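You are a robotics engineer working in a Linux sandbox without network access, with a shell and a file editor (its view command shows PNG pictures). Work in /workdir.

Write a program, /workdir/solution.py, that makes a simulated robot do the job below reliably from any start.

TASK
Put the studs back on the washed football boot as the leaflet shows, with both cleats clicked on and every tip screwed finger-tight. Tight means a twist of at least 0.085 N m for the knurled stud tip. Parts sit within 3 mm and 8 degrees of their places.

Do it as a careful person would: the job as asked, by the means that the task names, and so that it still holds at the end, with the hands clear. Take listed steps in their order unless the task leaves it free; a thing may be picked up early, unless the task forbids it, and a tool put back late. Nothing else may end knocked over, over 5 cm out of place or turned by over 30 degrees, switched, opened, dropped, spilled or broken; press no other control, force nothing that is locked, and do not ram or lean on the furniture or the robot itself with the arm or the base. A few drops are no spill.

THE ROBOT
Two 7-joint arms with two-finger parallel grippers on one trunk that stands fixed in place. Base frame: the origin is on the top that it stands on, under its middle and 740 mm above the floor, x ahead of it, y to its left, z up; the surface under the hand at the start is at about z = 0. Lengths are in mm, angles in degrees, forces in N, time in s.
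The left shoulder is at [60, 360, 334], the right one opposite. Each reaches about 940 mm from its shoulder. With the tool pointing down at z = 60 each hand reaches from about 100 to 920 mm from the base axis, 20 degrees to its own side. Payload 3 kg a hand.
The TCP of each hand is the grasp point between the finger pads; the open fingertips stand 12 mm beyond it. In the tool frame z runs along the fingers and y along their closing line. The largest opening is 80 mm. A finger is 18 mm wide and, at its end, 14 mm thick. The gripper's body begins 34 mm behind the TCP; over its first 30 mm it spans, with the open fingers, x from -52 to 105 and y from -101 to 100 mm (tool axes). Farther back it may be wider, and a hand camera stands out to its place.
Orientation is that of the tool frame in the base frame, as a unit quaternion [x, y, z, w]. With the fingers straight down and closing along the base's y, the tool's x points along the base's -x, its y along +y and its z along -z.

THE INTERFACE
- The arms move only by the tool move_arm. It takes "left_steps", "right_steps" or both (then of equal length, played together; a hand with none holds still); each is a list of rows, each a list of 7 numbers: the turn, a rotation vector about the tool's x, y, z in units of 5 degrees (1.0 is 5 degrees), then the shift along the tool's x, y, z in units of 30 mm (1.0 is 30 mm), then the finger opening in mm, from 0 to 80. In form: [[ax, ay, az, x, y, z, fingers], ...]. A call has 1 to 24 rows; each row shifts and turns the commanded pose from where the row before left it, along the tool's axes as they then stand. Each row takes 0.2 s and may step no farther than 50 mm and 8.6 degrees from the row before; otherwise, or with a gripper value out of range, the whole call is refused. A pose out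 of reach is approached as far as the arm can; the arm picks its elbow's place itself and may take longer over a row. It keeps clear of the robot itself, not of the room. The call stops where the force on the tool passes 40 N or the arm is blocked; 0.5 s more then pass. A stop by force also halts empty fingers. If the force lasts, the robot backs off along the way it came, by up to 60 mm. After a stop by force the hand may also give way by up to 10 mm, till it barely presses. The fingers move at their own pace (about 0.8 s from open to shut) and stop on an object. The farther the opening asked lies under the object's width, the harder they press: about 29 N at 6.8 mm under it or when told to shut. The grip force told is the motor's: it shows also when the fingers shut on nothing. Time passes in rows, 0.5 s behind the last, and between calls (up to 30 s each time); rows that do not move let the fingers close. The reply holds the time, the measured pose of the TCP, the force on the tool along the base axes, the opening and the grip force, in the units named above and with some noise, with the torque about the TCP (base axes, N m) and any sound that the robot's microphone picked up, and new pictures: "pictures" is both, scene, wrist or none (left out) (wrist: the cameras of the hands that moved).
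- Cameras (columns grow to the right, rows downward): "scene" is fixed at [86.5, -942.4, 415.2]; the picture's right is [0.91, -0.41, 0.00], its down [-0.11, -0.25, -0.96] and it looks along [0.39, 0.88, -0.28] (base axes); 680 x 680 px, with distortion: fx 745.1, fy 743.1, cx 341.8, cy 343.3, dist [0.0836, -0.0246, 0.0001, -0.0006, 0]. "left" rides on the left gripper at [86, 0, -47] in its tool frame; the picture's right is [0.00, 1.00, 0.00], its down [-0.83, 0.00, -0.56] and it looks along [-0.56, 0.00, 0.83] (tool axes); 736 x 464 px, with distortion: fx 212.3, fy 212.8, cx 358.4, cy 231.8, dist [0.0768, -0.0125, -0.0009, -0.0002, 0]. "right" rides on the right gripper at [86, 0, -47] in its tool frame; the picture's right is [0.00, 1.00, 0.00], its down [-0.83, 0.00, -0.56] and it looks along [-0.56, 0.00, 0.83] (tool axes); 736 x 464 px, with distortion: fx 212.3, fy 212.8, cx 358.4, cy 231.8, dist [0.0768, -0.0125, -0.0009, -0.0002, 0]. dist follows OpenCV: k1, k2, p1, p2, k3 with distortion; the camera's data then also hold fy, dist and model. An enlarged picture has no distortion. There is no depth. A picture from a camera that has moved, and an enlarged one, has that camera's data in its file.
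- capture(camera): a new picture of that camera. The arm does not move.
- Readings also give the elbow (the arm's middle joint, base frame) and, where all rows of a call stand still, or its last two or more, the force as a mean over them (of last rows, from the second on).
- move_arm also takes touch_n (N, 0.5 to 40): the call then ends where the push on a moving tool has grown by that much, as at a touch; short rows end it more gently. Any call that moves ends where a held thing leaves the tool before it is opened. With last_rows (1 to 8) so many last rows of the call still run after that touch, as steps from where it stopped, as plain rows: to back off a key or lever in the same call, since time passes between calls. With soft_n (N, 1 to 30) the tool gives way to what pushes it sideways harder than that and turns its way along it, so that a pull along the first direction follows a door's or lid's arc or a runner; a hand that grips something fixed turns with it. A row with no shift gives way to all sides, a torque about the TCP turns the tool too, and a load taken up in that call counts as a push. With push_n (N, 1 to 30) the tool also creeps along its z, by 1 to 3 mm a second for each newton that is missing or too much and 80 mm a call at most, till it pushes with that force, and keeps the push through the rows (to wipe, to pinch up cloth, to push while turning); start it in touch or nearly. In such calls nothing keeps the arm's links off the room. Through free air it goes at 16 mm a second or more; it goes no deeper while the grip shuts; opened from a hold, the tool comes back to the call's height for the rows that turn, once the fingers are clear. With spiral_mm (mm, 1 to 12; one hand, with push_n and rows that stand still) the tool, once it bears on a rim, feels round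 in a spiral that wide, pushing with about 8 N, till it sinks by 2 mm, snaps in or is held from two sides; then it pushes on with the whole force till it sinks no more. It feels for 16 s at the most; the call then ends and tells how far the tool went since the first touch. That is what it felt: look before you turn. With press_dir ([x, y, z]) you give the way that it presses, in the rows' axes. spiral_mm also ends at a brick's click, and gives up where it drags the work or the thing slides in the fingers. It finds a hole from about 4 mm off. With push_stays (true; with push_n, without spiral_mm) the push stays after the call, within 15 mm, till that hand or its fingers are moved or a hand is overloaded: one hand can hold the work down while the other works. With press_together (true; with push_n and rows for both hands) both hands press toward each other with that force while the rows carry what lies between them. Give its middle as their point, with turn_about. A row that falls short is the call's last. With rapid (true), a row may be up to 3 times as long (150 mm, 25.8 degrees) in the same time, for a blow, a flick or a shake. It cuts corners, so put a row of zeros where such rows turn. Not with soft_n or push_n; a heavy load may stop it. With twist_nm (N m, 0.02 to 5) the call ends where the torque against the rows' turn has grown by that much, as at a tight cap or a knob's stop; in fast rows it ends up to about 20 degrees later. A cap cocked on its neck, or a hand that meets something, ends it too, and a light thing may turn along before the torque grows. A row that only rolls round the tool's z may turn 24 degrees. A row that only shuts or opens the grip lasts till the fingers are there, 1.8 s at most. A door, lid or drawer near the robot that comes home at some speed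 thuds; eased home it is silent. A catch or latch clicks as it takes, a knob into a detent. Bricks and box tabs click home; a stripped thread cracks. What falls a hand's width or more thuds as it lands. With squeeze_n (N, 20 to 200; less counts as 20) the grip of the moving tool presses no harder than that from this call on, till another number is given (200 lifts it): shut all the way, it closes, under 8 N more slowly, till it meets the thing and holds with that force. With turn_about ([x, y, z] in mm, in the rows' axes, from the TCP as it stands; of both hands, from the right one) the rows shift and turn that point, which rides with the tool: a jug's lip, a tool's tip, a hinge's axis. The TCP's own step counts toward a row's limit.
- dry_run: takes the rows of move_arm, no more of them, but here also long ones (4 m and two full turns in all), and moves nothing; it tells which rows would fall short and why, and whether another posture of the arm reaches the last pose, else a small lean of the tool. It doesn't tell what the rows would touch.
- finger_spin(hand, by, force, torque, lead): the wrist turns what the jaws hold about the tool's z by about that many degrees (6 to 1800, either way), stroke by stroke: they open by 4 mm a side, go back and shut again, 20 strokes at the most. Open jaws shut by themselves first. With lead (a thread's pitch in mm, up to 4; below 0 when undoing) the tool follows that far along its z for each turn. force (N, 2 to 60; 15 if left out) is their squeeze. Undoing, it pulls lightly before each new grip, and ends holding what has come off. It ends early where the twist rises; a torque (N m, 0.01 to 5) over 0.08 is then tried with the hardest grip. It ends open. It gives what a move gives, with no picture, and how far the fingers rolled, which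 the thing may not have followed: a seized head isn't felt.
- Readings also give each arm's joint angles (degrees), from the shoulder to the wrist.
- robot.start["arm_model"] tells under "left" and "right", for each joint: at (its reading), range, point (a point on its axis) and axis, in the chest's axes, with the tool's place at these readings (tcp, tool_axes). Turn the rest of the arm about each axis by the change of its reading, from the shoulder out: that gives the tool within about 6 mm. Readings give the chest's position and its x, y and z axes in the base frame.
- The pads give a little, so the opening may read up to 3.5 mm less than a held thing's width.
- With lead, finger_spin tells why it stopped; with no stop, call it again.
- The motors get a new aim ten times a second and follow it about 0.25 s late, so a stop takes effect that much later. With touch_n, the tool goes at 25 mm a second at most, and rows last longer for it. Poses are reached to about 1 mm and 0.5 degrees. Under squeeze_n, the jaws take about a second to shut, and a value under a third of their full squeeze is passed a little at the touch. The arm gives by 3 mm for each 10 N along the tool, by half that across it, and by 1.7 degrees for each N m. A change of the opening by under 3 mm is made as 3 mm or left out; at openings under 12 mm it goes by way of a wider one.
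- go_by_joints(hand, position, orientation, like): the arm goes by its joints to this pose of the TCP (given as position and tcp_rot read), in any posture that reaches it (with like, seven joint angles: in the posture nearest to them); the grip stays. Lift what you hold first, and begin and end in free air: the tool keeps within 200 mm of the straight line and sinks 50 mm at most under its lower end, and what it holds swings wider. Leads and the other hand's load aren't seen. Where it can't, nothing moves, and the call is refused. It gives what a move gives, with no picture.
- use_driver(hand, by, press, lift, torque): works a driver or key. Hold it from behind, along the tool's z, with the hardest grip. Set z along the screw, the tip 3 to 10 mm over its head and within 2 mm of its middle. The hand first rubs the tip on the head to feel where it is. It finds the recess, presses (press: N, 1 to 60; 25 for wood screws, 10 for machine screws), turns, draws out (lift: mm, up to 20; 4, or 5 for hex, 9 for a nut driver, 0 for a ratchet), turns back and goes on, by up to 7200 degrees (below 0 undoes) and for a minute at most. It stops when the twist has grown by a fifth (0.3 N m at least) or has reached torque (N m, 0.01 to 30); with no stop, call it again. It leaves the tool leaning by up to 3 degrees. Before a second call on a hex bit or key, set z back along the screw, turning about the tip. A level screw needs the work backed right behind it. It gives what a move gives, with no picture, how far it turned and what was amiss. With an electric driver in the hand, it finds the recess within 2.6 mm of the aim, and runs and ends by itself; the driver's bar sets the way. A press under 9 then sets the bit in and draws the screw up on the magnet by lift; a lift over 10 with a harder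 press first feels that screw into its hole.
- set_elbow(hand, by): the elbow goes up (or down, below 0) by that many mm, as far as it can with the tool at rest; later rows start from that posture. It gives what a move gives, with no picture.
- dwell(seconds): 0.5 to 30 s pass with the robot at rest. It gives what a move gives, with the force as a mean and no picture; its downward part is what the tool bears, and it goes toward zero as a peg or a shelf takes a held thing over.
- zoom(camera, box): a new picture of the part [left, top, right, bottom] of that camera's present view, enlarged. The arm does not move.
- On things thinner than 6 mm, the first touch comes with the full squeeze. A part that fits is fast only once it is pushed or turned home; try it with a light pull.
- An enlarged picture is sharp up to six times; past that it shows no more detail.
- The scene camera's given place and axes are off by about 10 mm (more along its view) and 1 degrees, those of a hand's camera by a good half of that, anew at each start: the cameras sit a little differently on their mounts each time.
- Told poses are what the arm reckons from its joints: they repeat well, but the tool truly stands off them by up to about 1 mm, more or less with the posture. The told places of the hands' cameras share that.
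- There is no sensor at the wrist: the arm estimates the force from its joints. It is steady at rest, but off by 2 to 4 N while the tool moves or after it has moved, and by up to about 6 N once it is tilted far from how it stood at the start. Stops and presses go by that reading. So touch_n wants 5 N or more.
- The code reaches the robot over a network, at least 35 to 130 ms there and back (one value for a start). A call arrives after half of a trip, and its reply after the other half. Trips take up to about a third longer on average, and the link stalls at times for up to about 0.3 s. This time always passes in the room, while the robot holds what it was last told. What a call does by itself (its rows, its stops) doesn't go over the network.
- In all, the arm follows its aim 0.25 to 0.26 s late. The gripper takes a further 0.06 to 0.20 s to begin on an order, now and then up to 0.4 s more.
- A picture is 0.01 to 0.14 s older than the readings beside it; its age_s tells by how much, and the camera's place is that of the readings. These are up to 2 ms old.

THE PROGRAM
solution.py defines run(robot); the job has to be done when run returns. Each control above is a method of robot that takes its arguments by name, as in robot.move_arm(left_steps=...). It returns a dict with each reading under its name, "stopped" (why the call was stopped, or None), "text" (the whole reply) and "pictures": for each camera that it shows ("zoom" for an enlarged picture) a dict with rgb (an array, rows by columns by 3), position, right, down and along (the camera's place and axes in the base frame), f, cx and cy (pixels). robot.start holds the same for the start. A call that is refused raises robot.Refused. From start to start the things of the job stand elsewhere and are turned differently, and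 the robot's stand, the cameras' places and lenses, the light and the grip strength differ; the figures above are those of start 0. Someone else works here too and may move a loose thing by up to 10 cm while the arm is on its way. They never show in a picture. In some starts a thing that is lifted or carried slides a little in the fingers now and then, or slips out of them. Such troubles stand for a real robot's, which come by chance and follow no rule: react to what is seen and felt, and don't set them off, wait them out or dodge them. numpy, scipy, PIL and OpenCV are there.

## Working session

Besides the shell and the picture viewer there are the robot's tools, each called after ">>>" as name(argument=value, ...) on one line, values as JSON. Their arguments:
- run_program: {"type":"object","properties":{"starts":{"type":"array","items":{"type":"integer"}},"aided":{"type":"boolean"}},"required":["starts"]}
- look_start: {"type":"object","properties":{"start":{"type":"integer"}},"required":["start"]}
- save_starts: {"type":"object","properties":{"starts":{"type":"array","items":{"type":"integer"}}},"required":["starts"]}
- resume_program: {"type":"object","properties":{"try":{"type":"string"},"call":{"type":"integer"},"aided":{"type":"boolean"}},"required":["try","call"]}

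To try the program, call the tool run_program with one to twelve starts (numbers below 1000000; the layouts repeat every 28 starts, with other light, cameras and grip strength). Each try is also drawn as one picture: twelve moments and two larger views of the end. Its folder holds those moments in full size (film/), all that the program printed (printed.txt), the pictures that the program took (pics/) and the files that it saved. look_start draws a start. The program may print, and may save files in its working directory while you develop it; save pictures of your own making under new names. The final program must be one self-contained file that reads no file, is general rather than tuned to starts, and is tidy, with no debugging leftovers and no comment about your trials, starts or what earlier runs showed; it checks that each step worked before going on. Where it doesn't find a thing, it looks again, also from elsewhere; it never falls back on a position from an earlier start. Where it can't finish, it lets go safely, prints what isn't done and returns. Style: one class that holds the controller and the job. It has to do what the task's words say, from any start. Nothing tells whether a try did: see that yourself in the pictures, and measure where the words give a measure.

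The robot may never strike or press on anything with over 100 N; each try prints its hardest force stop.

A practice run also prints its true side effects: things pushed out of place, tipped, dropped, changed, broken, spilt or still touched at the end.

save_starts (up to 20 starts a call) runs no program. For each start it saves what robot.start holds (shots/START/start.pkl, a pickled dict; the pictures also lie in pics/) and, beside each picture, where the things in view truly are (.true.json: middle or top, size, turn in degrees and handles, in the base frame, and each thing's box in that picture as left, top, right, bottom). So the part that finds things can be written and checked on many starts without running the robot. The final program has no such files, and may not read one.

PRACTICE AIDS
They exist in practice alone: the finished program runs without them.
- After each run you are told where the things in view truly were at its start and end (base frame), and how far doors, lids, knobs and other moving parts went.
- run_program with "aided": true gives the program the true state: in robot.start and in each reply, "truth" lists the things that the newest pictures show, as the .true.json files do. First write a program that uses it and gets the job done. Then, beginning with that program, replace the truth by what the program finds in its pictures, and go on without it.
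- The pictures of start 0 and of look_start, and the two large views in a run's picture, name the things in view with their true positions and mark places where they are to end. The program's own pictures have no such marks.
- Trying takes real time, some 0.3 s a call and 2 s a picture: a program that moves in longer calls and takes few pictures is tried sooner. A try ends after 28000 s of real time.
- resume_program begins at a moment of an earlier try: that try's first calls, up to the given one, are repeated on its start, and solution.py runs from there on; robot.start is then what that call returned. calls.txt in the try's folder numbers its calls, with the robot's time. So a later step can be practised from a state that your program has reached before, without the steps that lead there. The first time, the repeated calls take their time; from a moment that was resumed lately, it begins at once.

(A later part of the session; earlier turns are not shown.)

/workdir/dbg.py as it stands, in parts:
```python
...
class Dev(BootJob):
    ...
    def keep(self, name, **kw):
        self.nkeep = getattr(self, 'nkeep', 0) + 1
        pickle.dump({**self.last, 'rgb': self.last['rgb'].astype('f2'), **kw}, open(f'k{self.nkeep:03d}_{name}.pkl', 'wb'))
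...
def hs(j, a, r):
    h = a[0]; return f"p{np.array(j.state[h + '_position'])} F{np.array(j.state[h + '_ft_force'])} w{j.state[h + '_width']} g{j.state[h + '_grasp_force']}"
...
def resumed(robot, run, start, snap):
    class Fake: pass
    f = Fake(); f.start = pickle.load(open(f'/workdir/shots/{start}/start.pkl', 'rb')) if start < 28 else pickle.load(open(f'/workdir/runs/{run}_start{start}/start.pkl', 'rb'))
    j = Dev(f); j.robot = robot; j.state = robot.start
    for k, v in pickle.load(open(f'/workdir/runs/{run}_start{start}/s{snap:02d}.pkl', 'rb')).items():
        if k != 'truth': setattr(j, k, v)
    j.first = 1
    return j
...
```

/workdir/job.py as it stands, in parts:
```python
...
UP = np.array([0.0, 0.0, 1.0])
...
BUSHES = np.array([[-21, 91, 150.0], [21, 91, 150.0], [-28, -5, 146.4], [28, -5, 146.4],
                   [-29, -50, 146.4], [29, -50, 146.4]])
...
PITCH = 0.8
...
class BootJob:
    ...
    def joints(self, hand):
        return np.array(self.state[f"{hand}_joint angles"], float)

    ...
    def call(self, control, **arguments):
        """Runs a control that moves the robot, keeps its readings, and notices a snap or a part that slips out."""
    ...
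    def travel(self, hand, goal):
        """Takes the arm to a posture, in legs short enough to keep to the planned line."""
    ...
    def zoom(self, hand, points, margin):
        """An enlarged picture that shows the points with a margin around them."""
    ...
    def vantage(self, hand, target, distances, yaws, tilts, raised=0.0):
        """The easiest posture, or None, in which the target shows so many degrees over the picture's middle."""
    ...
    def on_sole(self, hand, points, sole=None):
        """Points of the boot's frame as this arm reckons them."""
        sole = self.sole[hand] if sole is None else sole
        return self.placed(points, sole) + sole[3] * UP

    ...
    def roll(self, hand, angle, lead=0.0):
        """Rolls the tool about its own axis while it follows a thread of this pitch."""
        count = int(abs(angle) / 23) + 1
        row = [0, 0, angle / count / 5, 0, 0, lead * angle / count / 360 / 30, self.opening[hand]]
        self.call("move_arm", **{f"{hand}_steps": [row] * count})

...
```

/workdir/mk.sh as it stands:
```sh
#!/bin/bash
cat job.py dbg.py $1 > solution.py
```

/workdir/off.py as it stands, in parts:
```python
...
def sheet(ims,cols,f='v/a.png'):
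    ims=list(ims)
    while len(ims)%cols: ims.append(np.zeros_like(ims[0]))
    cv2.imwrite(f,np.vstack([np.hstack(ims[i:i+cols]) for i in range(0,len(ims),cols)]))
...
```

View /workdir/v/a.png

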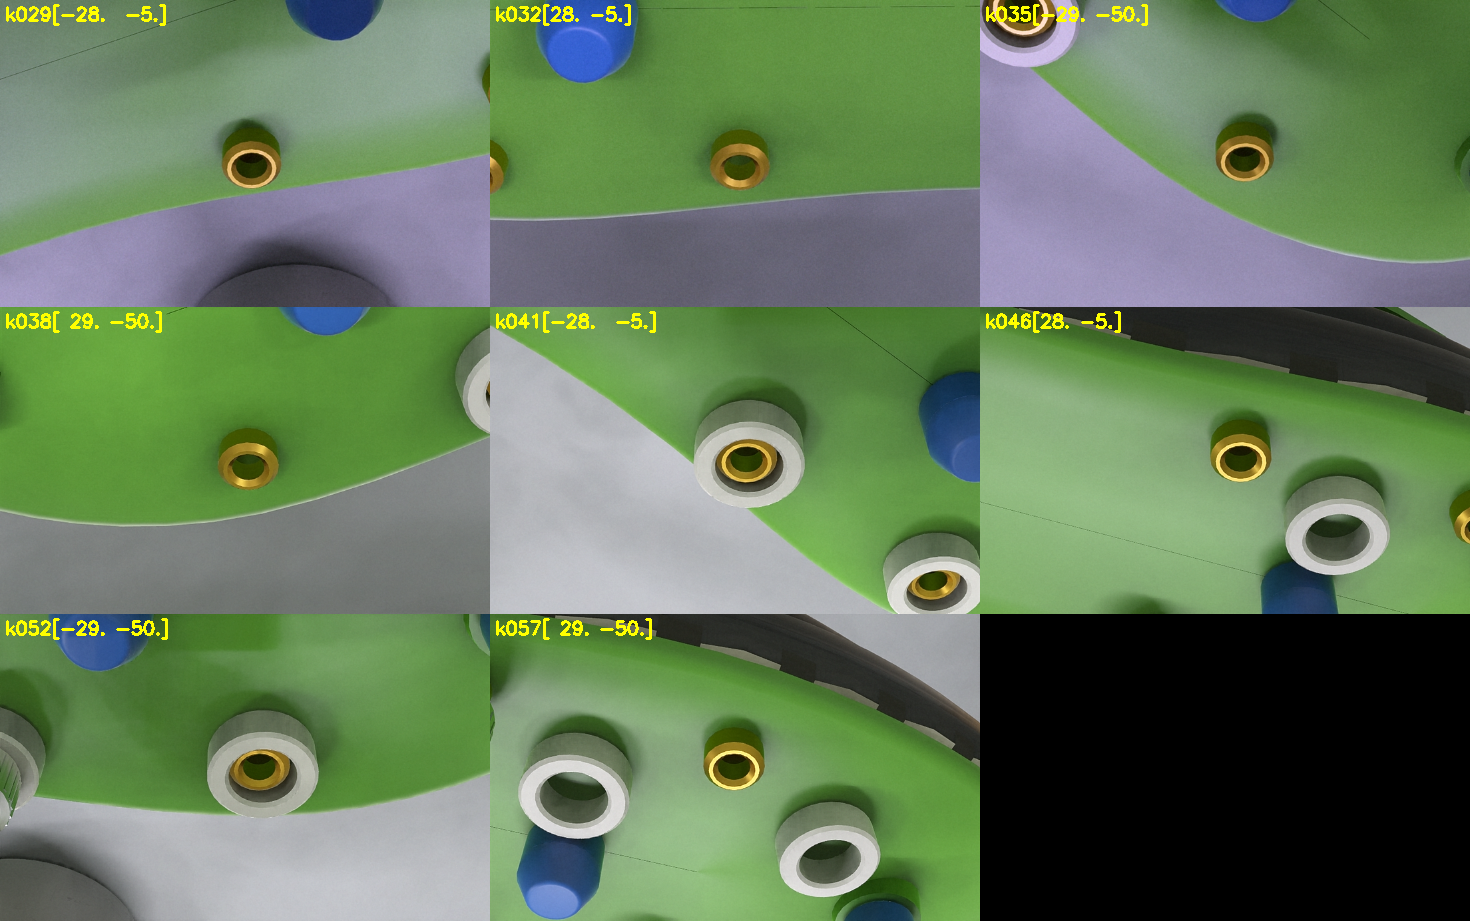

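```bash
cd /workdir && grep -n -E "^ *[0-9]+ +(8[2-6][0-9])" runs/033_start33/calls.txt | head -5; head -3 runs/033_start33/calls.txt | cut -c1-300; awk 'NR>0' runs/033_start33/calls.txt | grep -E "\b8(2[6-9]|3[0-9]|4[0-9]|5[0-9])\.[0-9]" | cut -c1-260 | head -50
```

```text
574:574 820.0 s move_arm
575:575 821.0 s move_arm
576:576 823.8 s go_by_joints
577:577 826.1 s go_by_joints
578:578 827.2 s go_by_joints
1 2.3 s go_by_joints
2 3.9 s go_by_joints
3 6.3 s go_by_joints
577 826.1 s go_by_joints
578 827.2 s go_by_joints
579 828.0 s move_arm
580 828.1 s zoom
581 828.3 s capture
582 828.4 s zoom
583 829.6 s move_arm
584 830.4 s move_arm
585 831.1 s move_arm
586 831.9 s move_arm
587 833.4 s move_arm
588 835.5 s move_arm
589 837.7 s move_arm
590 838.5 s move_arm
591 840.1 s move_arm
592 841.3 s move_arm
593 845.7 s move_arm
594 849.9 s move_arm
595 850.7 s move_arm
596 851.4 s move_arm
597 852.2 s move_arm
598 853.4 s move_arm
599 856.0 s move_arm
600 857.5 s move_arm
```

View /workdir/runs/033_start33/film/08_852s.png

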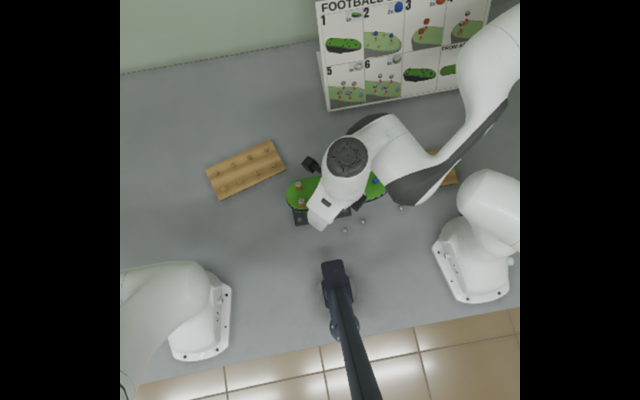

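```bash
cd /workdir && ls -l --time-style=full-iso runs/033_start33/s0[0-3].pkl runs/033_start33/s14.pkl runs/033_start33/start.pkl | awk '{print $7,$9}'; for s in 28 33 39 46 48 50; do tail -1 runs/033_start$s/printed.txt; wc -l < runs/033_start$s/calls.txt; done; cut -c1-210 runs/033_start50/log.txt | grep -n -E "RAISED|! " | head -40
```

```text
09:21:38.204140779 runs/033_start33/s00.pkl
09:22:32.234423989 runs/033_start33/s01.pkl
09:25:37.348653685 runs/033_start33/s02.pkl
09:26:13.309869842 runs/033_start33/s03.pkl
09:49:37.223406822 runs/033_start33/s14.pkl
09:19:32.831493062 runs/033_start33/start.pkl
clock 1411.4 done 14
897
clock 1478.7 done 14
899
clock 1576.0 done 14
1002
clock 1478.9 done 13
887
clock 1695.0 done 14
999
clock 1002.6 done 11
746
13:151   click_on RAISED Trouble('the cleat does not snap on') p[291.  -75.7 156.1] F[-11.1  -6.7  29.9] w12.6 g37.7
14:151  mount_part RAISED Trouble('the cleat does not snap on') 
23:207    ! move_arm ['heard: snap'] None
33:251    ! move_arm ['heard: snap'] None
59:410    ! finger_spin [] None 400.0 3 -157.5 62.9
60:434    ! finger_spin [] the twist at the wrist rose to the torque asked for 111.0 3 62.9 -36.9
70:520    ! finger_spin [] None 400.0 3 -139.7 79.2
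71:544    ! finger_spin [] the twist at the wrist rose to the torque asked for 133.0 3 79.2 -22.2
113:796    ! finger_spin [] None 400.0 3 64.1 -154.7
114:820    ! finger_spin [] the twist at the wrist rose to the torque asked for 111.0 3 -154.7 -56.5
123:864    wriggle RAISED Trouble('the tip does not go onto its seat') p[320.3 -56.  167.3] F[-1.  -0.5  9.5] w12.5 g38.2
124:864   screw_in RAISED Trouble('the tip does not go onto its seat') p[320.3 -56.  167.3] F[-1.  -0.5  9.5] w12.5 g38.2
125:864  mount_part RAISED Trouble('the tip does not go onto its seat') 
126:866  leave RAISED Trouble('the tip slipped out of the fingers') p[320.6 -53.5 217.9] F[ 1.3 -3.   0.5] w0.0 g30.0 [ 49.6  -0.7   8.2 138.    0.3  42.4  57.8]
131:892     sight_seat RAISED Trouble('the bushes are not where they were') p[320.3 -55.  204.3] F[-1.8 -2.   0.9] w12.7 g37.9
132:892    offer RAISED Trouble('the bushes are not where they were') p[320.3 -55.  204.3] F[-1.8 -2.   0.9] w12.7 g37.9
133:892   screw_in RAISED Trouble('the bushes are not where they were') p[320.3 -55.  204.3] F[-1.8 -2.   0.9] w12.7 g37.9
134:892  mount_part RAISED Trouble('the bushes are not where they were') 
140:925     sight_seat RAISED Trouble('the bushes are not where they were') p[320.6 -54.4 203.5] F[-0.5  0.   0.6] w12.7 g37.7
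141:925    offer RAISED Trouble('the bushes are not where they were') p[320.6 -54.4 203.5] F[-0.5  0.   0.6] w12.7 g37.7
142:925   screw_in RAISED Trouble('the bushes are not where they were') p[320.6 -54.4 203.5] F[-0.5  0.   0.6] w12.7 g37.7
143:925  mount_part RAISED Trouble('the bushes are not where they were') 
149:956     sight_seat RAISED Trouble('the bushes are not where they were') p[320.9 -54.6 203.5] F[ 0.3 -1.4 -0.8] w12.3 g37.9
150:956    offer RAISED Trouble('the bushes are not where they were') p[320.9 -54.6 203.5] F[ 0.3 -1.4 -0.8] w12.3 g37.9
151:956   screw_in RAISED Trouble('the bushes are not where they were') p[320.9 -54.6 203.5] F[ 0.3 -1.4 -0.8] w12.3 g37.9
152:956  mount_part RAISED Trouble('the bushes are not where they were') 
158:986     sight_seat RAISED Trouble('the bushes are not where they were') p[319.7 -54.5 204.4] F[-0.5 -0.8 -0.3] w12.7 g37.3
159:986    offer RAISED Trouble('the bushes are not where they were') p[319.7 -54.5 204.4] F[-0.5 -0.8 -0.3] w12.7 g37.3
160:986   screw_in RAISED Trouble('the bushes are not where they were') p[319.7 -54.5 204.4] F[-0.5 -0.8 -0.3] w12.7 g37.3
161:986  mount_part RAISED Trouble('the bushes are not where they were') 
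```

```bash
cd /workdir && cut -c1-200 runs/033_start50/log.txt | sed -n '4,36p;114,131p'; for s in 28 33 39 46 48 50; do ls -l --time-style=full-iso runs/033_start$s/start.pkl runs/033_start$s/log.txt | awk '{printf "%s ", substr($7,1,8)}'; echo; done
```

```text
 [ 361.2  201.6]
 [ 411.2  -48.4]
 [ 361.2  -> None {'peg board': '[339.2 256.5  99.5]', 'block': '[ 321.6 -299.9   90. ]'} w[318 228]1.7 w[326 180]1.7 w[359 286]1.7 w[350 335]1.7 o[310 278]1.6 o[302 327]1.6 t[417 -91]1.6 t[400 -49]1.
82   plan_fetch (cleat [210.3 169.9   7. ]  1.54) (cleat [411.9 120.2   7. ] -> <r [156   0   0   0   0] c0.5 (cleat [210.3 169.9   7. ]  1.54)>  
109   examine right -> (cleat [209.7 170.8   7. ]  2.00) k1 w21.0 T blue [-0.7 -0.8  0. ]/0 
128     check_grip right -> (cleat [-1.   0.4  6.3]  0.62) k2 w12.7 T blue [-0.3 -0.5  0.4]/0 
128     sight_seat right [  0.  -27.  147.3] -> [291.1 -75.8 147.5] k3 w12.7  
133    offer right [  0.  -27.  147.3] -> None p[291.8 -75.9 162.2] F[0.  1.3 0.3] w12.7 g38.2 sunk-2.0 
139    wriggle right [  0.  -27.  147.3] 1.8 -> None p[291.1 -76.1 157.1] F[-2.8 -1.6  4.3] w12.6 g38.2 sunk3.1 
151   click_on RAISED Trouble('the cleat does not snap on') p[291.  -75.7 156.1] F[-11.1  -6.7  29.9] w12.6 g37.7
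151  mount_part RAISED Trouble('the cleat does not snap on') 
155   check_grip right -> (cleat [-1.1  0.6  5.9] [-0.16, 0.0, -0.99] 0.65) k4 w12.6 T blue [-0.3 -1.   0.3]/7 
171  put_aside right left right -> None <r [] c0.0 (cleat [480.   31.2   7. ]  2.00)>T blue [-2.  -0.2  0. ]/0 
171   plan_fetch (cleat [480.   31.2   7. ]  2.00) (cleat [411.9 120.2   7. ] -> <l [192   0   0   0   0] c0.3 (cleat [480.   31.2   7. ]  2.00)>  
185   examine left -> (cleat [478.6  30.9   7. ]  2.00) k5 w21.0 T blue [-0.6  0.1  0. ]/0 
196     check_grip left -> (cleat [-0.4  0.3  6.7]  0.65) k6 w12.6 T blue [-0.3 -0.8  0.3]/0 
196     sight_seat left [  0.  -27.  147.3] -> [290.7 -76.1 147.1] k7 w12.6  
200    offer left [  0.  -27.  147.3] -> None p[290.6 -76.3 160.8] F[ 0.2 -2.2  1.1] w12.6 g38.2 sunk-0.2 
202    wriggle left [  0.  -27.  147.3] 1.8 -> None p[289.9 -77.  157.4] F[-1.  -1.8  7.5] w12.6 g37.4 sunk3.2 
207    ! move_arm ['heard: snap'] None
210   click_on left [  0.  -27.  147.3] -> True p[289.7 -76.5 156.3] F[-1.1 -0.7  1.1] w19.6 g0.1 
214   excess left cleat [  0.  -27.  147.3] -> 0.1  
215  mount_part cleat [  0.  -27.  147.3] -> None DONE boot[292.1 -48.5  -0.7] 
215   plan_fetch (cleat [411.9 120.2   7. ]  1.52) left right -> <l [180   0   0   0   0] c0.1 (cleat [411.9 120.2   7. ]  1.52)>  
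223   examine left -> (cleat [411.4 119.6   7. ]  2.00) k8 w21.0 T blue [-0.4  0.4  0. ]/0 
239     check_grip left -> (cleat [-0.7  0.2  5.5]  0.64) k9 w12.7 T blue [ 0.1 -0.4  0.7]/0 
239     sight_seat left [ -3.  -90.  147.3] -> [ 285.5 -139.3  147.1] k10 w12.7  
244    offer left [ -3.  -90.  147.3] -> None p[ 285.4 -139.8  161. ] F[-1.  -1.1  0.9] w12.7 g37.8 sunk-1.8 
246    wriggle left [ -3.  -90.  147.3] 1.8 -> None p[ 285.9 -139.4  155.8] F[0.7 1.5 8.6] w12.6 g38.1 sunk3.4 
251    ! move_arm ['heard: snap'] None
254   click_on left [ -3.  -90.  147.3] -> True p[ 285.3 -139.   153.3] F[ 0.6 -1.4  0.3] w19.6 g0.1 
258   excess left cleat [ -3.  -90.  147.3] -> -0.3  
259  mount_part cleat [ -3.  -90.  147.3] -> None DONE boot[291.8 -48.8  -1.3] 
820    ! finger_spin [] the twist at the wrist rose to the torque asked for 111.0 3 -154.7 -56.5
820   screw_in left [-28.   -5.  146.4] -> True p[263.3 -53.4 162.5] F[ 1.6 -0.4  0.7] w21.7 g0.0 
824   excess left tip [-28.   -5.  146.4] -> 0.2  
826  mount_part tip [-28.   -5.  146.4] -> None DONE boot[293.8 -47.7  -1.3] 
826   plan_fetch (tip [ 239.9 -298.     8. ]  1.43) (tip [ 406.2 -309.3    8. -> <l [192   0   0   0   0] c0.9 (tip [ 239.9 -298.     8. ]  1.43)>  
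836   examine left -> (tip [ 238.5 -297.9    8. ]  2.00) k38 w21.0 T knurl[-0.5 -0.1  0. ]/0 
851     check_grip left -> (tip [-1.3 -0.1 11. ]  0.63) k39 w12.7 T knurl[-0.3 -0.4  0.1]/1 
851     sight_seat left [ 28.   -5.  146.4] -> [320.3 -55.1 146.2] k40 w12.7  
855    offer left [ 28.   -5.  146.4] -> None p[320.2 -55.1 167.5] F[ 0.  -1.4  0.9] w12.5 g37.8 sunk-2.1 
864    wriggle RAISED Trouble('the tip does not go onto its seat') p[320.3 -56.  167.3] F[-1.  -0.5  9.5] w12.5 g38.2
864   screw_in RAISED Trouble('the tip does not go onto its seat') p[320.3 -56.  167.3] F[-1.  -0.5  9.5] w12.5 g38.2
864  mount_part RAISED Trouble('the tip does not go onto its seat') 
866  leave RAISED Trouble('the tip slipped out of the fingers') p[320.6 -53.5 217.9] F[ 1.3 -3.   0.5] w0.0 g30.0 [ 49.6  -0.7   8.2 138.    0.3  42.4  57.8]
869  survey [320.6 -53.5 217.9] -> None {'peg board': '[339.2 256.5  99.5]', 'block': '[ 320.3 -298.9   90. ]'} t[ 265 -184]1.4 t[ 404 -308]1.1 t[334 -80]1.1 
869   plan_fetch (tip [ 264.6 -184.3    8. ]  1.37) (tip [ 404.  -308.3    8. -> <l [0 0 0 0 0] c0.0 (tip [ 404.  -308.3    8. ]  1.10)>  
878   examine left -> (tip [ 403.3 -308.9    8. ]  2.00) k41 w21.0 T knurl[ 0.7 -0.1  0. ]/0 
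892     check_grip left -> (tip [ 1.2  0.2 11.2]  0.63) k42 w12.7 T knurl[ 0.6 -0.9 -0.1]/1 
892     sight_seat RAISED Trouble('the bushes are not where they were') p[320.3 -55.  204.3] F[-1.8 -2.   0.9] w12.7 g37.9
09:48:23 09:19:32 
09:49:37 09:19:32 
09:49:48 09:19:32 
09:48:43 09:19:32 
09:50:53 09:19:41 
09:38:40 09:19:41 
```

```bash
cd /workdir && for s in 28 33 39 46 48 50; do echo "== $s"; grep -E "(check_grip|offer|wriggle).*" runs/033_start$s/log.txt | grep -B1 -A1 " offer " | grep -v '^--' | awk '{ if ($2=="check_grip") {g=$0} else if ($2=="offer") {o=$NF} else if ($2=="wriggle") { sub(/^[0-9]+ +check_grip /,"",g); print $1, g, o, $NF } }' | sed 's/ -> / /; s/  */ /g' | cut -c1-150; done
```

```text
== 28
132 left (cleat [ 0.3 -0. 6.9] 0.66) k2 w12.5 T blue [ 0.1 -0.8 0.6]/0 sunk3.3 sunk3.3
189 right (cleat [-0.3 1. 6.6] 0.64) k5 w13.2 T blue [ 0.2 -1.4 -0.2]/0 sunk-0.2 sunk3.5
227 right (orange [ 1. -0.1 8.9] 0.77) k8 w16.7 T orang[-0.9 1.5 -0. ]/1 sunk0.8 sunk8.3
262 right (orange [-0.8 -0.6 10.1] 0.76) k11 w16.7 T orang[0.1 0.9 0.2]/0 sunk-0.8 sunk7.3
331 right (tip [ 0.1 0.8 10.5] 0.65) k16 w13.0 T knurl[-1.4 -0.7 0.5]/0 sunk0.3 sunk0.3
482 left (tip [-0.3 -0.3 10.8] 0.62) k21 w13.0 T knurl[-0.3 -0.2 0.3]/0 sunk-0.2 sunk-0.2
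604 right (white [ 1.3 -0.4 9.7] 0.60) k24 w16.5 T white[-2. 0.4 -0.4]/1 sunk1.5 sunk5.5
644 right (white [-1.1 0.2 10.2] 0.60) k27 w16.5 T white[ 0.2 -0.5 0.5]/1 sunk-1.7 sunk4.3
681 right (white [ 1.3 0. 10.3] 0.67) k30 w16.5 T white[-2.3 -0.7 -0.2]/0 sunk5.0 sunk5.0
726 right (white [-0.4 0.4 10.8] 0.57) k33 w16.5 T white[ 0.3 -0.3 0. ]/0 sunk0.5 sunk5.9
794 left (tip [ 0.8 0. 10.2] 0.73) k38 w13.0 T knurl[ 0.8 -0.2 0.3]/1 sunk0.3 sunk0.3
942 left (tip [ 0.4 -0.3 10.8] 0.69) k43 w12.8 T knurl[-0.1 0.2 0.2]/0 sunk0.6 sunk0.6
1107 left (tip [-0.4 -0.3 10.8] 0.70) k48 w13.0 T knurl[-0.1 0.8 0.9]/0 sunk-0.1 sunk-0.1
1319 left (tip [ 0.2 -0.3 10.5] 0.71) k55 w13.0 T knurl[-0.4 0.6 1.1]/1 sunk0.6 sunk0.6
== 33
149 right (cleat [ 0.7 -0.1 6.6] 0.63) k2 w13.0 T blue [-1.1 -0.8 0.1]/0 sunk-0.8 sunk3.5
326 left (cleat [0.7 0. 6.1] 0.63) k13 w13.0 T blue [-1. -0.8 0.4]/0 sunk-0.2 sunk3.6
366 right (orange [1.4 0.3 9.3] 0.76) k16 w17.3 T orang[ 0.3 1.4 -0.4]/0 sunk8.0 sunk8.0
400 right (orange [0.7 0.4 8.8] 0.78) k19 w16.9 T orang[-0.3 0.9 0.3]/0 sunk7.1 sunk7.1
442 left (tip [-0.1 0.7 11. ] 0.68) k22 w13.0 T knurl[ 0. -0.5 0.6]/0 sunk-0.5 sunk-0.5
563 left (tip [-0.5 0.2 10.5] 0.66) k25 w12.6 T knurl[ 0.3 -0.1 0.3]/0 sunk-0.7 sunk-0.7
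680 left (white [-0.3 -0.5 9.2] 0.67) k28 w16.6 T white[-1.5 0.1 -0.4]/0 sunk0.5 sunk4.1
711 left (white [ 0.3 0.3 10.2] 0.58) k31 w16.9 T white[ 0.5 -0. 0.8]/0 sunk4.3 sunk4.3
753 left (white [ 0.3 -0.3 9.2] 0.70) k34 w16.9 T white[-0.7 -1.4 0.4]/0 sunk4.4 sunk4.4
798 right (white [ 1.6 -0.2 10.5] 0.57) k37 w16.6 T white[ 2.1 -0.8 -0.9]/0 sunk2.2 sunk6.1
838 right (tip [-0.6 -0.6 11.1] 0.63) k40 w12.6 T knurl[-0.6 -1.3 -0.5]/0 sunk-2.3 sunk-1.6
1018 right (tip [-0.7 -0.1 11.2] 0.65) k45 w12.6 T knurl[ 0.1 -0.7 0.6]/0 sunk-0.2 sunk-0.2
1216 right (tip [-0.2 -0.5 11.3] 0.62) k51 w13.0 T knurl[-0.2 -1. 0.5]/2 sunk0.1 sunk0.1
1382 right (tip [ 0.1 0.1 11.4] 0.58) k56 w12.6 T knurl[-1.8 -1.2 -0.7]/1 sunk0.5 sunk0.5
== 39
151 right (cleat [1.6 0.1 6.7] 0.65) k3 w12.2 T blue [ 0.9 -0.3 0.4]/0 sunk0.5 sunk4.3
255 right (cleat [ 1.4 -0.3 5.8] 0.65) k8 w12.9 T blue [ 0.4 -0.7 0.1]/0 sunk4.3 sunk4.3
334 right (orange [1.2 0.8 9.1] 0.77) k14 w16.8 T orang[-0.3 1.4 -0.2]/0 sunk1.6 sunk8.9
365 right (orange [0.1 1.1 8.9] 0.76) k17 w16.8 T orang[ 0.5 -0.3 0.2]/0 sunk1.1 sunk8.2
399 right (tip [-1.4 -0.3 11.5] 0.65) k20 w12.7 T knurl[0.9 0.4 0.6]/0 sunk-0.2 sunk-0.2
557 right (tip [ 0.1 -0.5 10.7] 0.61) k25 w12.2 T knurl[0.3 0.4 0.3]/0 sunk0.8 sunk0.8
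678 right (white [-0.4 0.1 10.8] 0.58) k28 w16.8 T white[-0.5 0.7 -0.5]/0 sunk1.1 sunk5.0
717 right (white [ 2.4 0.5 10.2] 0.59) k31 w16.1 T white[ 3.1 0.7 -1.2]/0 sunk5.4 sunk5.4
753 right (white [ 0.7 -0.4 10.1] 0.69) k34 w16.1 T white[-0.1 -0.8 -0. ]/0 sunk5.0 sunk5.0
788 right (white [ 2.4 0.2 10.4] 0.59) k37 w16.3 T white[ 1.5 -0.9 0.4]/0 sunk3.5 sunk3.5
855 right (tip [ 0. -0.3 11.2] 0.74) k42 w12.0 T knurl[0.4 0.3 0.8]/0 sunk0.6 sunk0.6
1008 right (tip [-0.1 -0.3 10.6] 0.67) k47 w12.0 T knurl[0.2 0.3 0.6]/0 sunk0.3 sunk0.3
1214 right (tip [ 0.3 0.1 11.6] 0.72) k52 w12.7 T knurl[0.2 0.6 0.2]/0 sunk1.0 sunk1.0
1484 left (tip [ 0.2 0.3 10.8] 0.65) k61 w12.7 T knurl[-0.2 -0.1 0.3]/1 sunk1.1 sunk1.1
== 46
135 left (cleat [-0.5 0.2 7. ] 0.66) k2 w12.6 T blue [-0.3 -0. 0.3]/0 sunk3.1 sunk3.1
182 left (cleat [ 0.7 -0. 7.2] [-0.03, -0.0, -1.0] 0.65) k5 w12.9 T blue [0.2 0.2 0.2]/0 sunk4.2 sunk4.2
258 right (orange [1. 0.8 8.4] 0.76) k10 w17.1 T orang[0.5 0.1 0.5]/0 sunk8.2 sunk8.2
291 right (orange [0.7 0.7 8.4] 0.77) k13 w17.1 T orang[ 0.2 -0.5 0.2]/0 sunk8.2 sunk8.2
326 right (tip [-0.1 -0.2 11. ] 0.60) k16 w12.9 T knurl[ 0.2 -0.6 0.9]/1 sunk0.3 sunk0.3
444 right (tip [-0.1 0.3 10.9] 0.59) k19 w12.9 T knurl[-0.3 -0.2 0.2]/0 sunk0.2 sunk0.2
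571 right (white [-0.6 0.4 10.2] 0.62) k22 w16.8 T white[-0.2 -0.3 0.5]/0 sunk4.1 sunk4.1
604 right (white [0.1 0.4 9.7] 0.58) k25 w16.8 T white[ 0.9 -0.5 0.4]/0 sunk4.7 sunk4.7
646 right (white [ 0.4 -0. 10. ] 0.62) k28 w16.5 T white[-0.1 -0.6 0.1]/2 sunk5.3 sunk5.3
684 right (white [ 2. -0.3 10. ] 0.60) k31 w16.5 T white[ 0.1 -0.7 0.5]/0 sunk2.8 sunk6.8
765 left (tip [-0.4 0.4 10.8] 0.63) k36 w12.9 T knurl[-0.6 0.2 -0.1]/0 sunk0.6 sunk0.6
914 left (tip [-0.9 0.1 11.7] 0.71) k41 w12.9 T knurl[-1.3 0.5 -0.2]/0 sunk1.4 sunk1.4
1084 left (tip [ 0.1 0.5 11.5] 0.67) k46 w12.9 T knurl[-1. -0.1 -0.1]/1 sunk1.4 sunk1.4
== 48
134 left (cleat [0.3 0.8 7.1] 0.64) k2 w12.7 T blue [-0.9 -0.5 -0.4]/0 sunk0.0 sunk4.9
343 left (cleat [-0.4 0.4 5.7] 0.65) k10 w12.7 T blue [-0.3 0.2 0.3]/0 sunk-0.2 sunk4.7
384 right (orange [-0.2 -0. 9.4] 0.79) k13 w16.6 T orang[0. 0. 0.]/0 sunk0.9 sunk7.4
418 right (orange [-0.2 -0.1 9.1] 0.76) k16 w16.9 T orang[-0.2 -0.2 0.3]/0 sunk0.9 sunk7.3
500 right (tip [ 1. -0.4 11.7] 0.59) k21 w12.7 T knurl[-0.9 -1.2 0.3]/0 sunk0.8 sunk0.8
627 left (tip [-0.6 -0.3 11.5] 0.58) k24 w12.7 T knurl[-1.2 -0.4 0.3]/1 sunk0.0 sunk0.0
750 right (white [-0.4 -0.8 9.9] 0.68) k27 w16.4 T white[-1.5 -0.6 0.5]/0 sunk1.1 sunk4.0
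788 right (white [ 1.2 0.5 10. ] 0.62) k30 w16.7 T white[ 0.9 -0.3 0.1]/0 sunk1.5 sunk5.3
829 right (white [ 0.1 -0.6 9.8] 0.69) k33 w16.2 T white[-0.9 -1.7 -0.3]/1 sunk4.4 sunk4.4
872 right (white [ 1.1 0.5 10.2] 0.55) k36 w16.2 T white[ 1.9 -1.7 -0.2]/0 sunk1.7 sunk5.5
926 left (tip [-1.2 0.1 11.5] 0.66) k40 w12.3 T knurl[-0.7 -0.4 0.7]/0 sunk-0.1 sunk-0.1
1090 left (tip [-1.4 0.1 11.3] 0.66) k45 w12.7 T knurl[-0.9 0. 0.3]/0 sunk-0.8 sunk-0.8
1276 left (tip [-1.9 0.3 10.5] 0.66) k50 w12.7 T knurl[-1.4 0.2 0.9]/0 sunk-0.2 sunk-0.2
1600 left (tip [-1.1 -0.2 11. ] 0.64) k64 w12.7 T knurl[-1.4 0.2 -0. ]/1 sunk0.2 sunk0.2
== 50
139 right (cleat [-1. 0.4 6.3] 0.62) k2 w12.7 T blue [-0.3 -0.5 0.4]/0 sunk-2.0 sunk3.1
202 left (cleat [-0.4 0.3 6.7] 0.65) k6 w12.6 T blue [-0.3 -0.8 0.3]/0 sunk-0.2 sunk3.2
246 left (cleat [-0.7 0.2 5.5] 0.64) k9 w12.7 T blue [ 0.1 -0.4 0.7]/0 sunk-1.8 sunk3.4
287 right (orange [-0.9 -0.3 8.9] 0.80) k12 w16.5 T orang[-0.8 -0.8 0.9]/1 sunk0.8 sunk7.3
320 right (orange [ 0.4 -0.4 9. ] 0.77) k15 w16.5 T orang[-0.5 0.1 1. ]/0 sunk1.0 sunk8.4
351 right (tip [ 0.3 0.1 11.6] 0.65) k18 w12.5 T knurl[-1. -0.2 -0.4]/1 sunk0.6 sunk0.6
461 right (tip [ 0.9 0.3 12. ] 0.61) k21 w12.7 T knurl[-1.5 -0.2 0.1]/0 sunk1.4 sunk1.4
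579 right (white [ 0.7 -0.4 10.1] 0.62) k24 w16.8 T white[-0.9 -0.4 -0.1]/0 sunk4.5 sunk4.5
620 right (white [-1.5 0. 10.1] 0.60) k27 w16.2 T white[-0.8 -1. 0.1]/0 sunk-1.5 sunk3.6
658 right (white [0.6 0.2 9.3] 0.66) k30 w16.9 T white[-1.1 -1.1 0.6]/0 sunk5.1 sunk5.1
693 right (white [-1.9 0.5 10.5] 0.59) k33 w16.4 T white[-1.6 -0.5 0.4]/0 sunk-0.4 sunk4.3
735 left (tip [ 0.3 -0.2 11.5] 0.65) k36 w12.3 T knurl[ 0.1 -0.2 -0.1]/0 sunk-0.5 sunk-0.5
864 left (tip [-1.3 -0.1 11. ] 0.63) k39 w12.7 T knurl[-0.3 -0.4 0.1]/1 sunk-2.1 g38.2
```

```bash
cd /workdir && ls runs/033_start50/pics | tail -42 | tr '\n' ' '; grep -n zoom runs/033_start50/calls.txt | awk '$2>845' | tr '\n' ';'
```

```text
723_left.json 723_left.png 724_zoom.json 724_zoom.png 726_zoom.json 726_zoom.png 727_left.json 727_left.png 737_left.json 737_left.png 741_zoom.json 741_zoom.png 742_left.json 742_left.png 752_zoom.json 752_zoom.png 753_left.json 753_left.png 754_zoom.json 754_zoom.png 756_zoom.json 756_zoom.png 757_left.json 757_left.png 766_left.json 766_left.png 771_zoom.json 771_zoom.png 772_left.json 772_left.png 784_zoom.json 784_zoom.png 785_left.json 785_left.png 786_zoom.json 786_zoom.png 788_zoom.json 788_zoom.png 789_left.json 789_left.png 799_left.json 799_left.png 600:600 850.9 s zoom;602:602 851.2 s zoom;616:616 869.2 s zoom;617:617 869.3 s zoom;618:618 869.3 s zoom;619:619 869.4 s zoom;625:625 878.2 s zoom;638:638 891.5 s zoom;640:640 891.8 s zoom;642:642 892.6 s zoom;657:657 912.0 s zoom;669:669 925.4 s zoom;671:671 925.6 s zoom;673:673 926.4 s zoom;687:687 941.9 s zoom;698:698 956.0 s zoom;700:700 956.2 s zoom;702:702 957.1 s zoom;717:717 974.0 s zoom;729:729 986.2 s zoom;731:731 986.5 s zoom;733:733 987.3 s zoom;
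```

```bash
cd /workdir && ls runs/033_start50/pics/*zoom.png | xargs -n1 basename | awk -F_ '$1>630' | tr '\n' ' '; python - <<'E'
from off import *
fs=sorted(glob.glob('runs/033_start50/pics/*zoom.png'))
fs=[f for f in fs if 640<int(os.path.basename(f)[:3])<730]
ims=[]
for f in fs:
    im=cv2.resize(cv2.convertScaleAbs(cv2.imread(f),alpha=1.3),(490,307)); cv2.putText(im,os.path.basename(f),(5,20),0,.6,(0,255,255),2); ims.append(im)
sheet(ims[:12],3)
E
```

```text
639_zoom.png 652_zoom.png 654_zoom.png 668_zoom.png 669_zoom.png 670_zoom.png 671_zoom.png 677_zoom.png 691_zoom.png 693_zoom.png 695_zoom.png 710_zoom.png 722_zoom.png 724_zoom.png 726_zoom.png 741_zoom.png 752_zoom.png 754_zoom.png 756_zoom.png 771_zoom.png 784_zoom.png 786_zoom.png 788_zoom.png 
```

View /workdir/v/a.png

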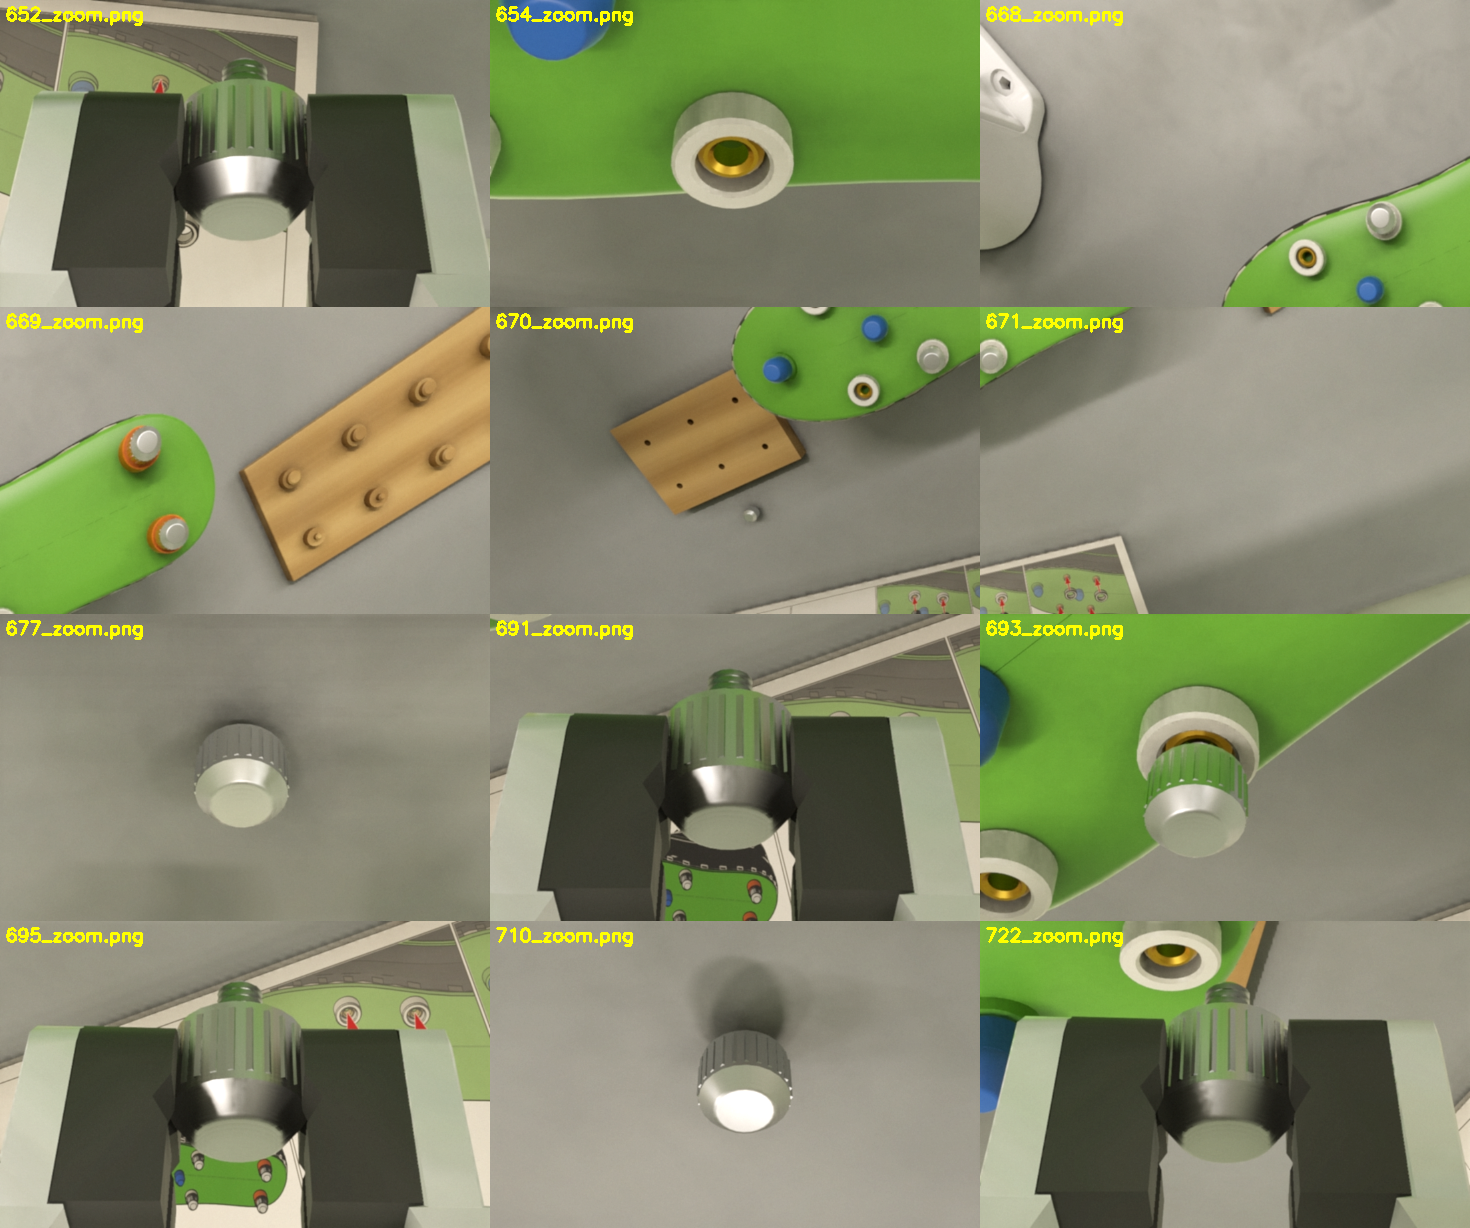

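```bash
cd /workdir
cat > exp30.py <<'E'
def run(robot):
    j = resumed(robot, '033', 33, 10)
    h = 'right'; j.opening[h] = 0.0
    print(j.limits[h][6], j.joints(h), hs(j, [h], 0))
    for k in range(8):
        j.roll(h, 22.5, PITCH)
        print(k, j.joints(h), hs(j, [h], 0), j.state['stopped'])
        if j.state['stopped']: break
    robot.capture(camera='scene'); robot.capture(camera=h)
E
./mk.sh exp30.py
```

```text
(no output)
```

>>> resume_program(try="033_start33", call=590, aided=true)

```text
start 33: the program ran to its end; ended at 842 s after 6 calls; force stops 1, the hardest at 40 N; side effects: boot tip1 is still touched; picture: runs/034_start33/film.png
truly, at the start (base frame, mm): orange stud collar middle [329.0, 247.0, 21.0], turned -74.0 degrees; orange stud collar middle [343.0, 198.0, 21.0], turned -74.0 degrees; white stud collar middle [356.0, 150.0, 20.0], turned -74.0 degrees; white stud collar middle [370.0, 102.0, 20.0], turned -74.0 degrees; white stud collar middle [378.0, 260.0, 20.0], turned -74.0 degrees; white stud collar middle [391.0, 212.0, 20.0], turned -74.0 degrees; blue cleat middle [166.0, 216.0, 7.0], turned 124.0 degrees; knurled stud tip middle [365.0, -183.0, 8.0], turned 125.0 degrees; knurled stud tip middle [376.0, -395.0, 8.0], turned 119.0 degrees; knurled stud tip middle [183.0, -212.0, 8.0], turned -43.0 degrees; knurled stud tip middle [153.0, -53.0, 8.0], turned -51.0 degrees; knurled stud tip middle [167.0, -105.0, 8.0], turned 71.0 degrees; knurled stud tip middle [362.0, -361.0, 8.0], turned 12.0 degrees; boot leaflet middle [589.0, -287.0, 133.0], turned -91.0 degrees; peg board middle [374.0, 181.0, 10.0], turned -74.0 degrees
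truly, at the end (base frame, mm): orange stud collar middle [261.0, 41.0, 149.0], turned 158.0 degrees; orange stud collar middle [219.0, 41.0, 149.0], turned -71.0 degrees; white stud collar middle [211.0, -55.0, 147.0], turned -167.0 degrees; white stud collar middle [210.0, -100.0, 146.0], turned -84.0 degrees; white stud collar middle [249.0, -129.0, 145.0], turned -144.0 degrees; white stud collar middle [267.0, -82.0, 147.0], turned 99.0 degrees; blue cleat middle [239.0, -77.0, 150.0], turned 168.0 degrees; blue cleat middle [235.0, -140.0, 150.0], turned 27.0 degrees; knurled stud tip middle [261.0, 41.0, 156.0], turned -20.0 degrees; knurled stud tip middle [211.0, -55.0, 156.0], turned -108.0 degrees; knurled stud tip middle [153.0, -53.0, 8.0], turned -51.0 degrees; knurled stud tip middle [219.0, 41.0, 156.0], turned 106.0 degrees; football boot middle [240.0, -51.0, 97.0], turned -91.0 degrees; drilled block middle [270.0, -300.0, 9.0], turned -90.0 degrees; peg board middle [374.0, 181.0, 10.0], turned -74.0 degrees; boot leaflet middle [589.0, -287.0, 133.0], turned -91.0 degrees
[-209.  119.] [  62.3  -17.5    2.   166.5    0.6   30.8 -156.2] p[210.5 -53.5 167.3] F[-2. -1. 10.] w12.6 g25.8
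0 [  59.1  -17.5    5.6  166.3    3.5   31.  -136. ] p[210.3 -53.1 167.1] F[-1.   1.4  6.9] w12.6 g26.1 None
1 [  55.7  -17.5    9.5  166.3    5.8   30.7 -115. ] p[210.6 -52.6 166.8] F[-2.2  1.4  7.4] w12.6 g25.3 None
2 [ 52.3 -17.6  13.6 166.3   8.   30.7 -94. ] p[210.3 -52.7 166.3] F[-0.8  1.5  6. ] w12.6 g26.2 None
3 [ 52.2 -17.5  13.5 166.3   8.   30.8 -93.9] p[210.1 -53.5 165.5] F[-2.2 -1.2 -0.2] w13.0 g26.1 stopped in row 1 (right hand): the force on the tool passed its limit at 40 N (the readings are from after the stop); the commanded pose is now the measured one
```

```bash
cd /workdir && cat > exp31.py <<'E'
def run(robot):
    j = resumed(robot, '033', 33, 10)
    h = 'right'; j.opening[h] = 0.0
    seat = j.on_sole('left', BUSHES[2]) + 5 * UP
    post = j.vantage('left', seat, (170, 200, 230), (60, 75, 90, 105, 120), (-40, -46))
    j.travel('left', post); j.call('dwell', seconds=0.5)
    def look(k):
        p = j.zoom('left', seat, 22); j.keep('side')
        T = robot.capture(camera='left')['truth']
        t = [(t['name'][:5], t['centre'], t.get('tilt'), t.get('turn')) for t in T if np.linalg.norm(np.array(t['centre']) - seat) < 12 or 'football' in t['name']]
        print(k, j.joints(h)[[0, 2, 6]], hs(j, [h], 0), j.state[h + '_moment'], t, str(j.state['stopped'])[:20])
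    look(-1)
    for k, a in enumerate([22.5, 22.5, 22.5, 6, 6, 6, 6, 6]):
        j.roll(h, a, PITCH); look(k)
        if j.state['stopped']: break
    print(robot.capture(camera='left')['truth'][0])
E
./mk.sh exp31.py
```

```text
(no output)
```

>>> resume_program(try="033_start33", call=590, aided=true)

```text
start 33: the program crashed; ended at 839 s after 0 calls; force stops 0; side effects: boot tip1 is still touched; picture: runs/035_start33/film.png
truly, at the start (base frame, mm): orange stud collar middle [329.0, 247.0, 21.0], turned -74.0 degrees; orange stud collar middle [343.0, 198.0, 21.0], turned -74.0 degrees; white stud collar middle [356.0, 150.0, 20.0], turned -74.0 degrees; white stud collar middle [370.0, 102.0, 20.0], turned -74.0 degrees; white stud collar middle [378.0, 260.0, 20.0], turned -74.0 degrees; white stud collar middle [391.0, 212.0, 20.0], turned -74.0 degrees; blue cleat middle [166.0, 216.0, 7.0], turned 124.0 degrees; knurled stud tip middle [365.0, -183.0, 8.0], turned 125.0 degrees; knurled stud tip middle [376.0, -395.0, 8.0], turned 119.0 degrees; knurled stud tip middle [183.0, -212.0, 8.0], turned -43.0 degrees; knurled stud tip middle [153.0, -53.0, 8.0], turned -51.0 degrees; knurled stud tip middle [167.0, -105.0, 8.0], turned 71.0 degrees; knurled stud tip middle [362.0, -361.0, 8.0], turned 12.0 degrees; boot leaflet middle [589.0, -287.0, 133.0], turned -91.0 degrees; peg board middle [374.0, 181.0, 10.0], turned -74.0 degrees
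truly, at the end (base frame, mm): orange stud collar middle [258.0, 41.0, 150.0], turned 159.0 degrees; orange stud collar middle [216.0, 41.0, 149.0], turned -70.0 degrees; white stud collar middle [210.0, -55.0, 147.0], turned -162.0 degrees; white stud collar middle [210.0, -101.0, 146.0], turned -77.0 degrees; white stud collar middle [268.0, -100.0, 147.0], turned 40.0 degrees; white stud collar middle [266.0, -55.0, 148.0], turned 58.0 degrees; blue cleat middle [238.0, -78.0, 151.0], turned 169.0 degrees; blue cleat middle [236.0, -140.0, 150.0], turned 29.0 degrees; knurled stud tip middle [258.0, 41.0, 157.0], turned -18.0 degrees; knurled stud tip middle [211.0, -53.0, 157.0], turned -32.0 degrees; knurled stud tip middle [153.0, -53.0, 8.0], turned -51.0 degrees; knurled stud tip middle [216.0, 41.0, 156.0], turned 107.0 degrees; football boot middle [239.0, -51.0, 97.0], turned -89.0 degrees; drilled block middle [270.0, -300.0, 9.0], turned -90.0 degrees; peg board middle [374.0, 181.0, 10.0], turned -74.0 degrees; boot leaflet middle [589.0, -287.0, 133.0], turned -91.0 degrees
Traceback (most recent call last):
  File "solution.py", line 1643, in run
    j.travel('left', post); j.call('dwell', seconds=0.5)
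    ~~~~~~~~^^^^^^^^^^^^^^
  File "solution.py", line 1615, in method
    try: return getattr(BootJob, name)(self, *a, **kw)
                ~~~~~~~~~~~~~~~~~~~~~~^^^^^^^^^^^^^^^^
  File "solution.py", line 447, in travel
    for node in self.route(hand, goal):
                ~~~~~~~~~~^^^^^^^^^^^^
  File "solution.py", line 397, in route
    ends = np.array([self.joints(hand), goal])
ValueError: setting an array element with a sequence. The requested array has an inhomogeneous shape after 1 dimensions. The detected shape was (2,) + inhomogeneous part.
```

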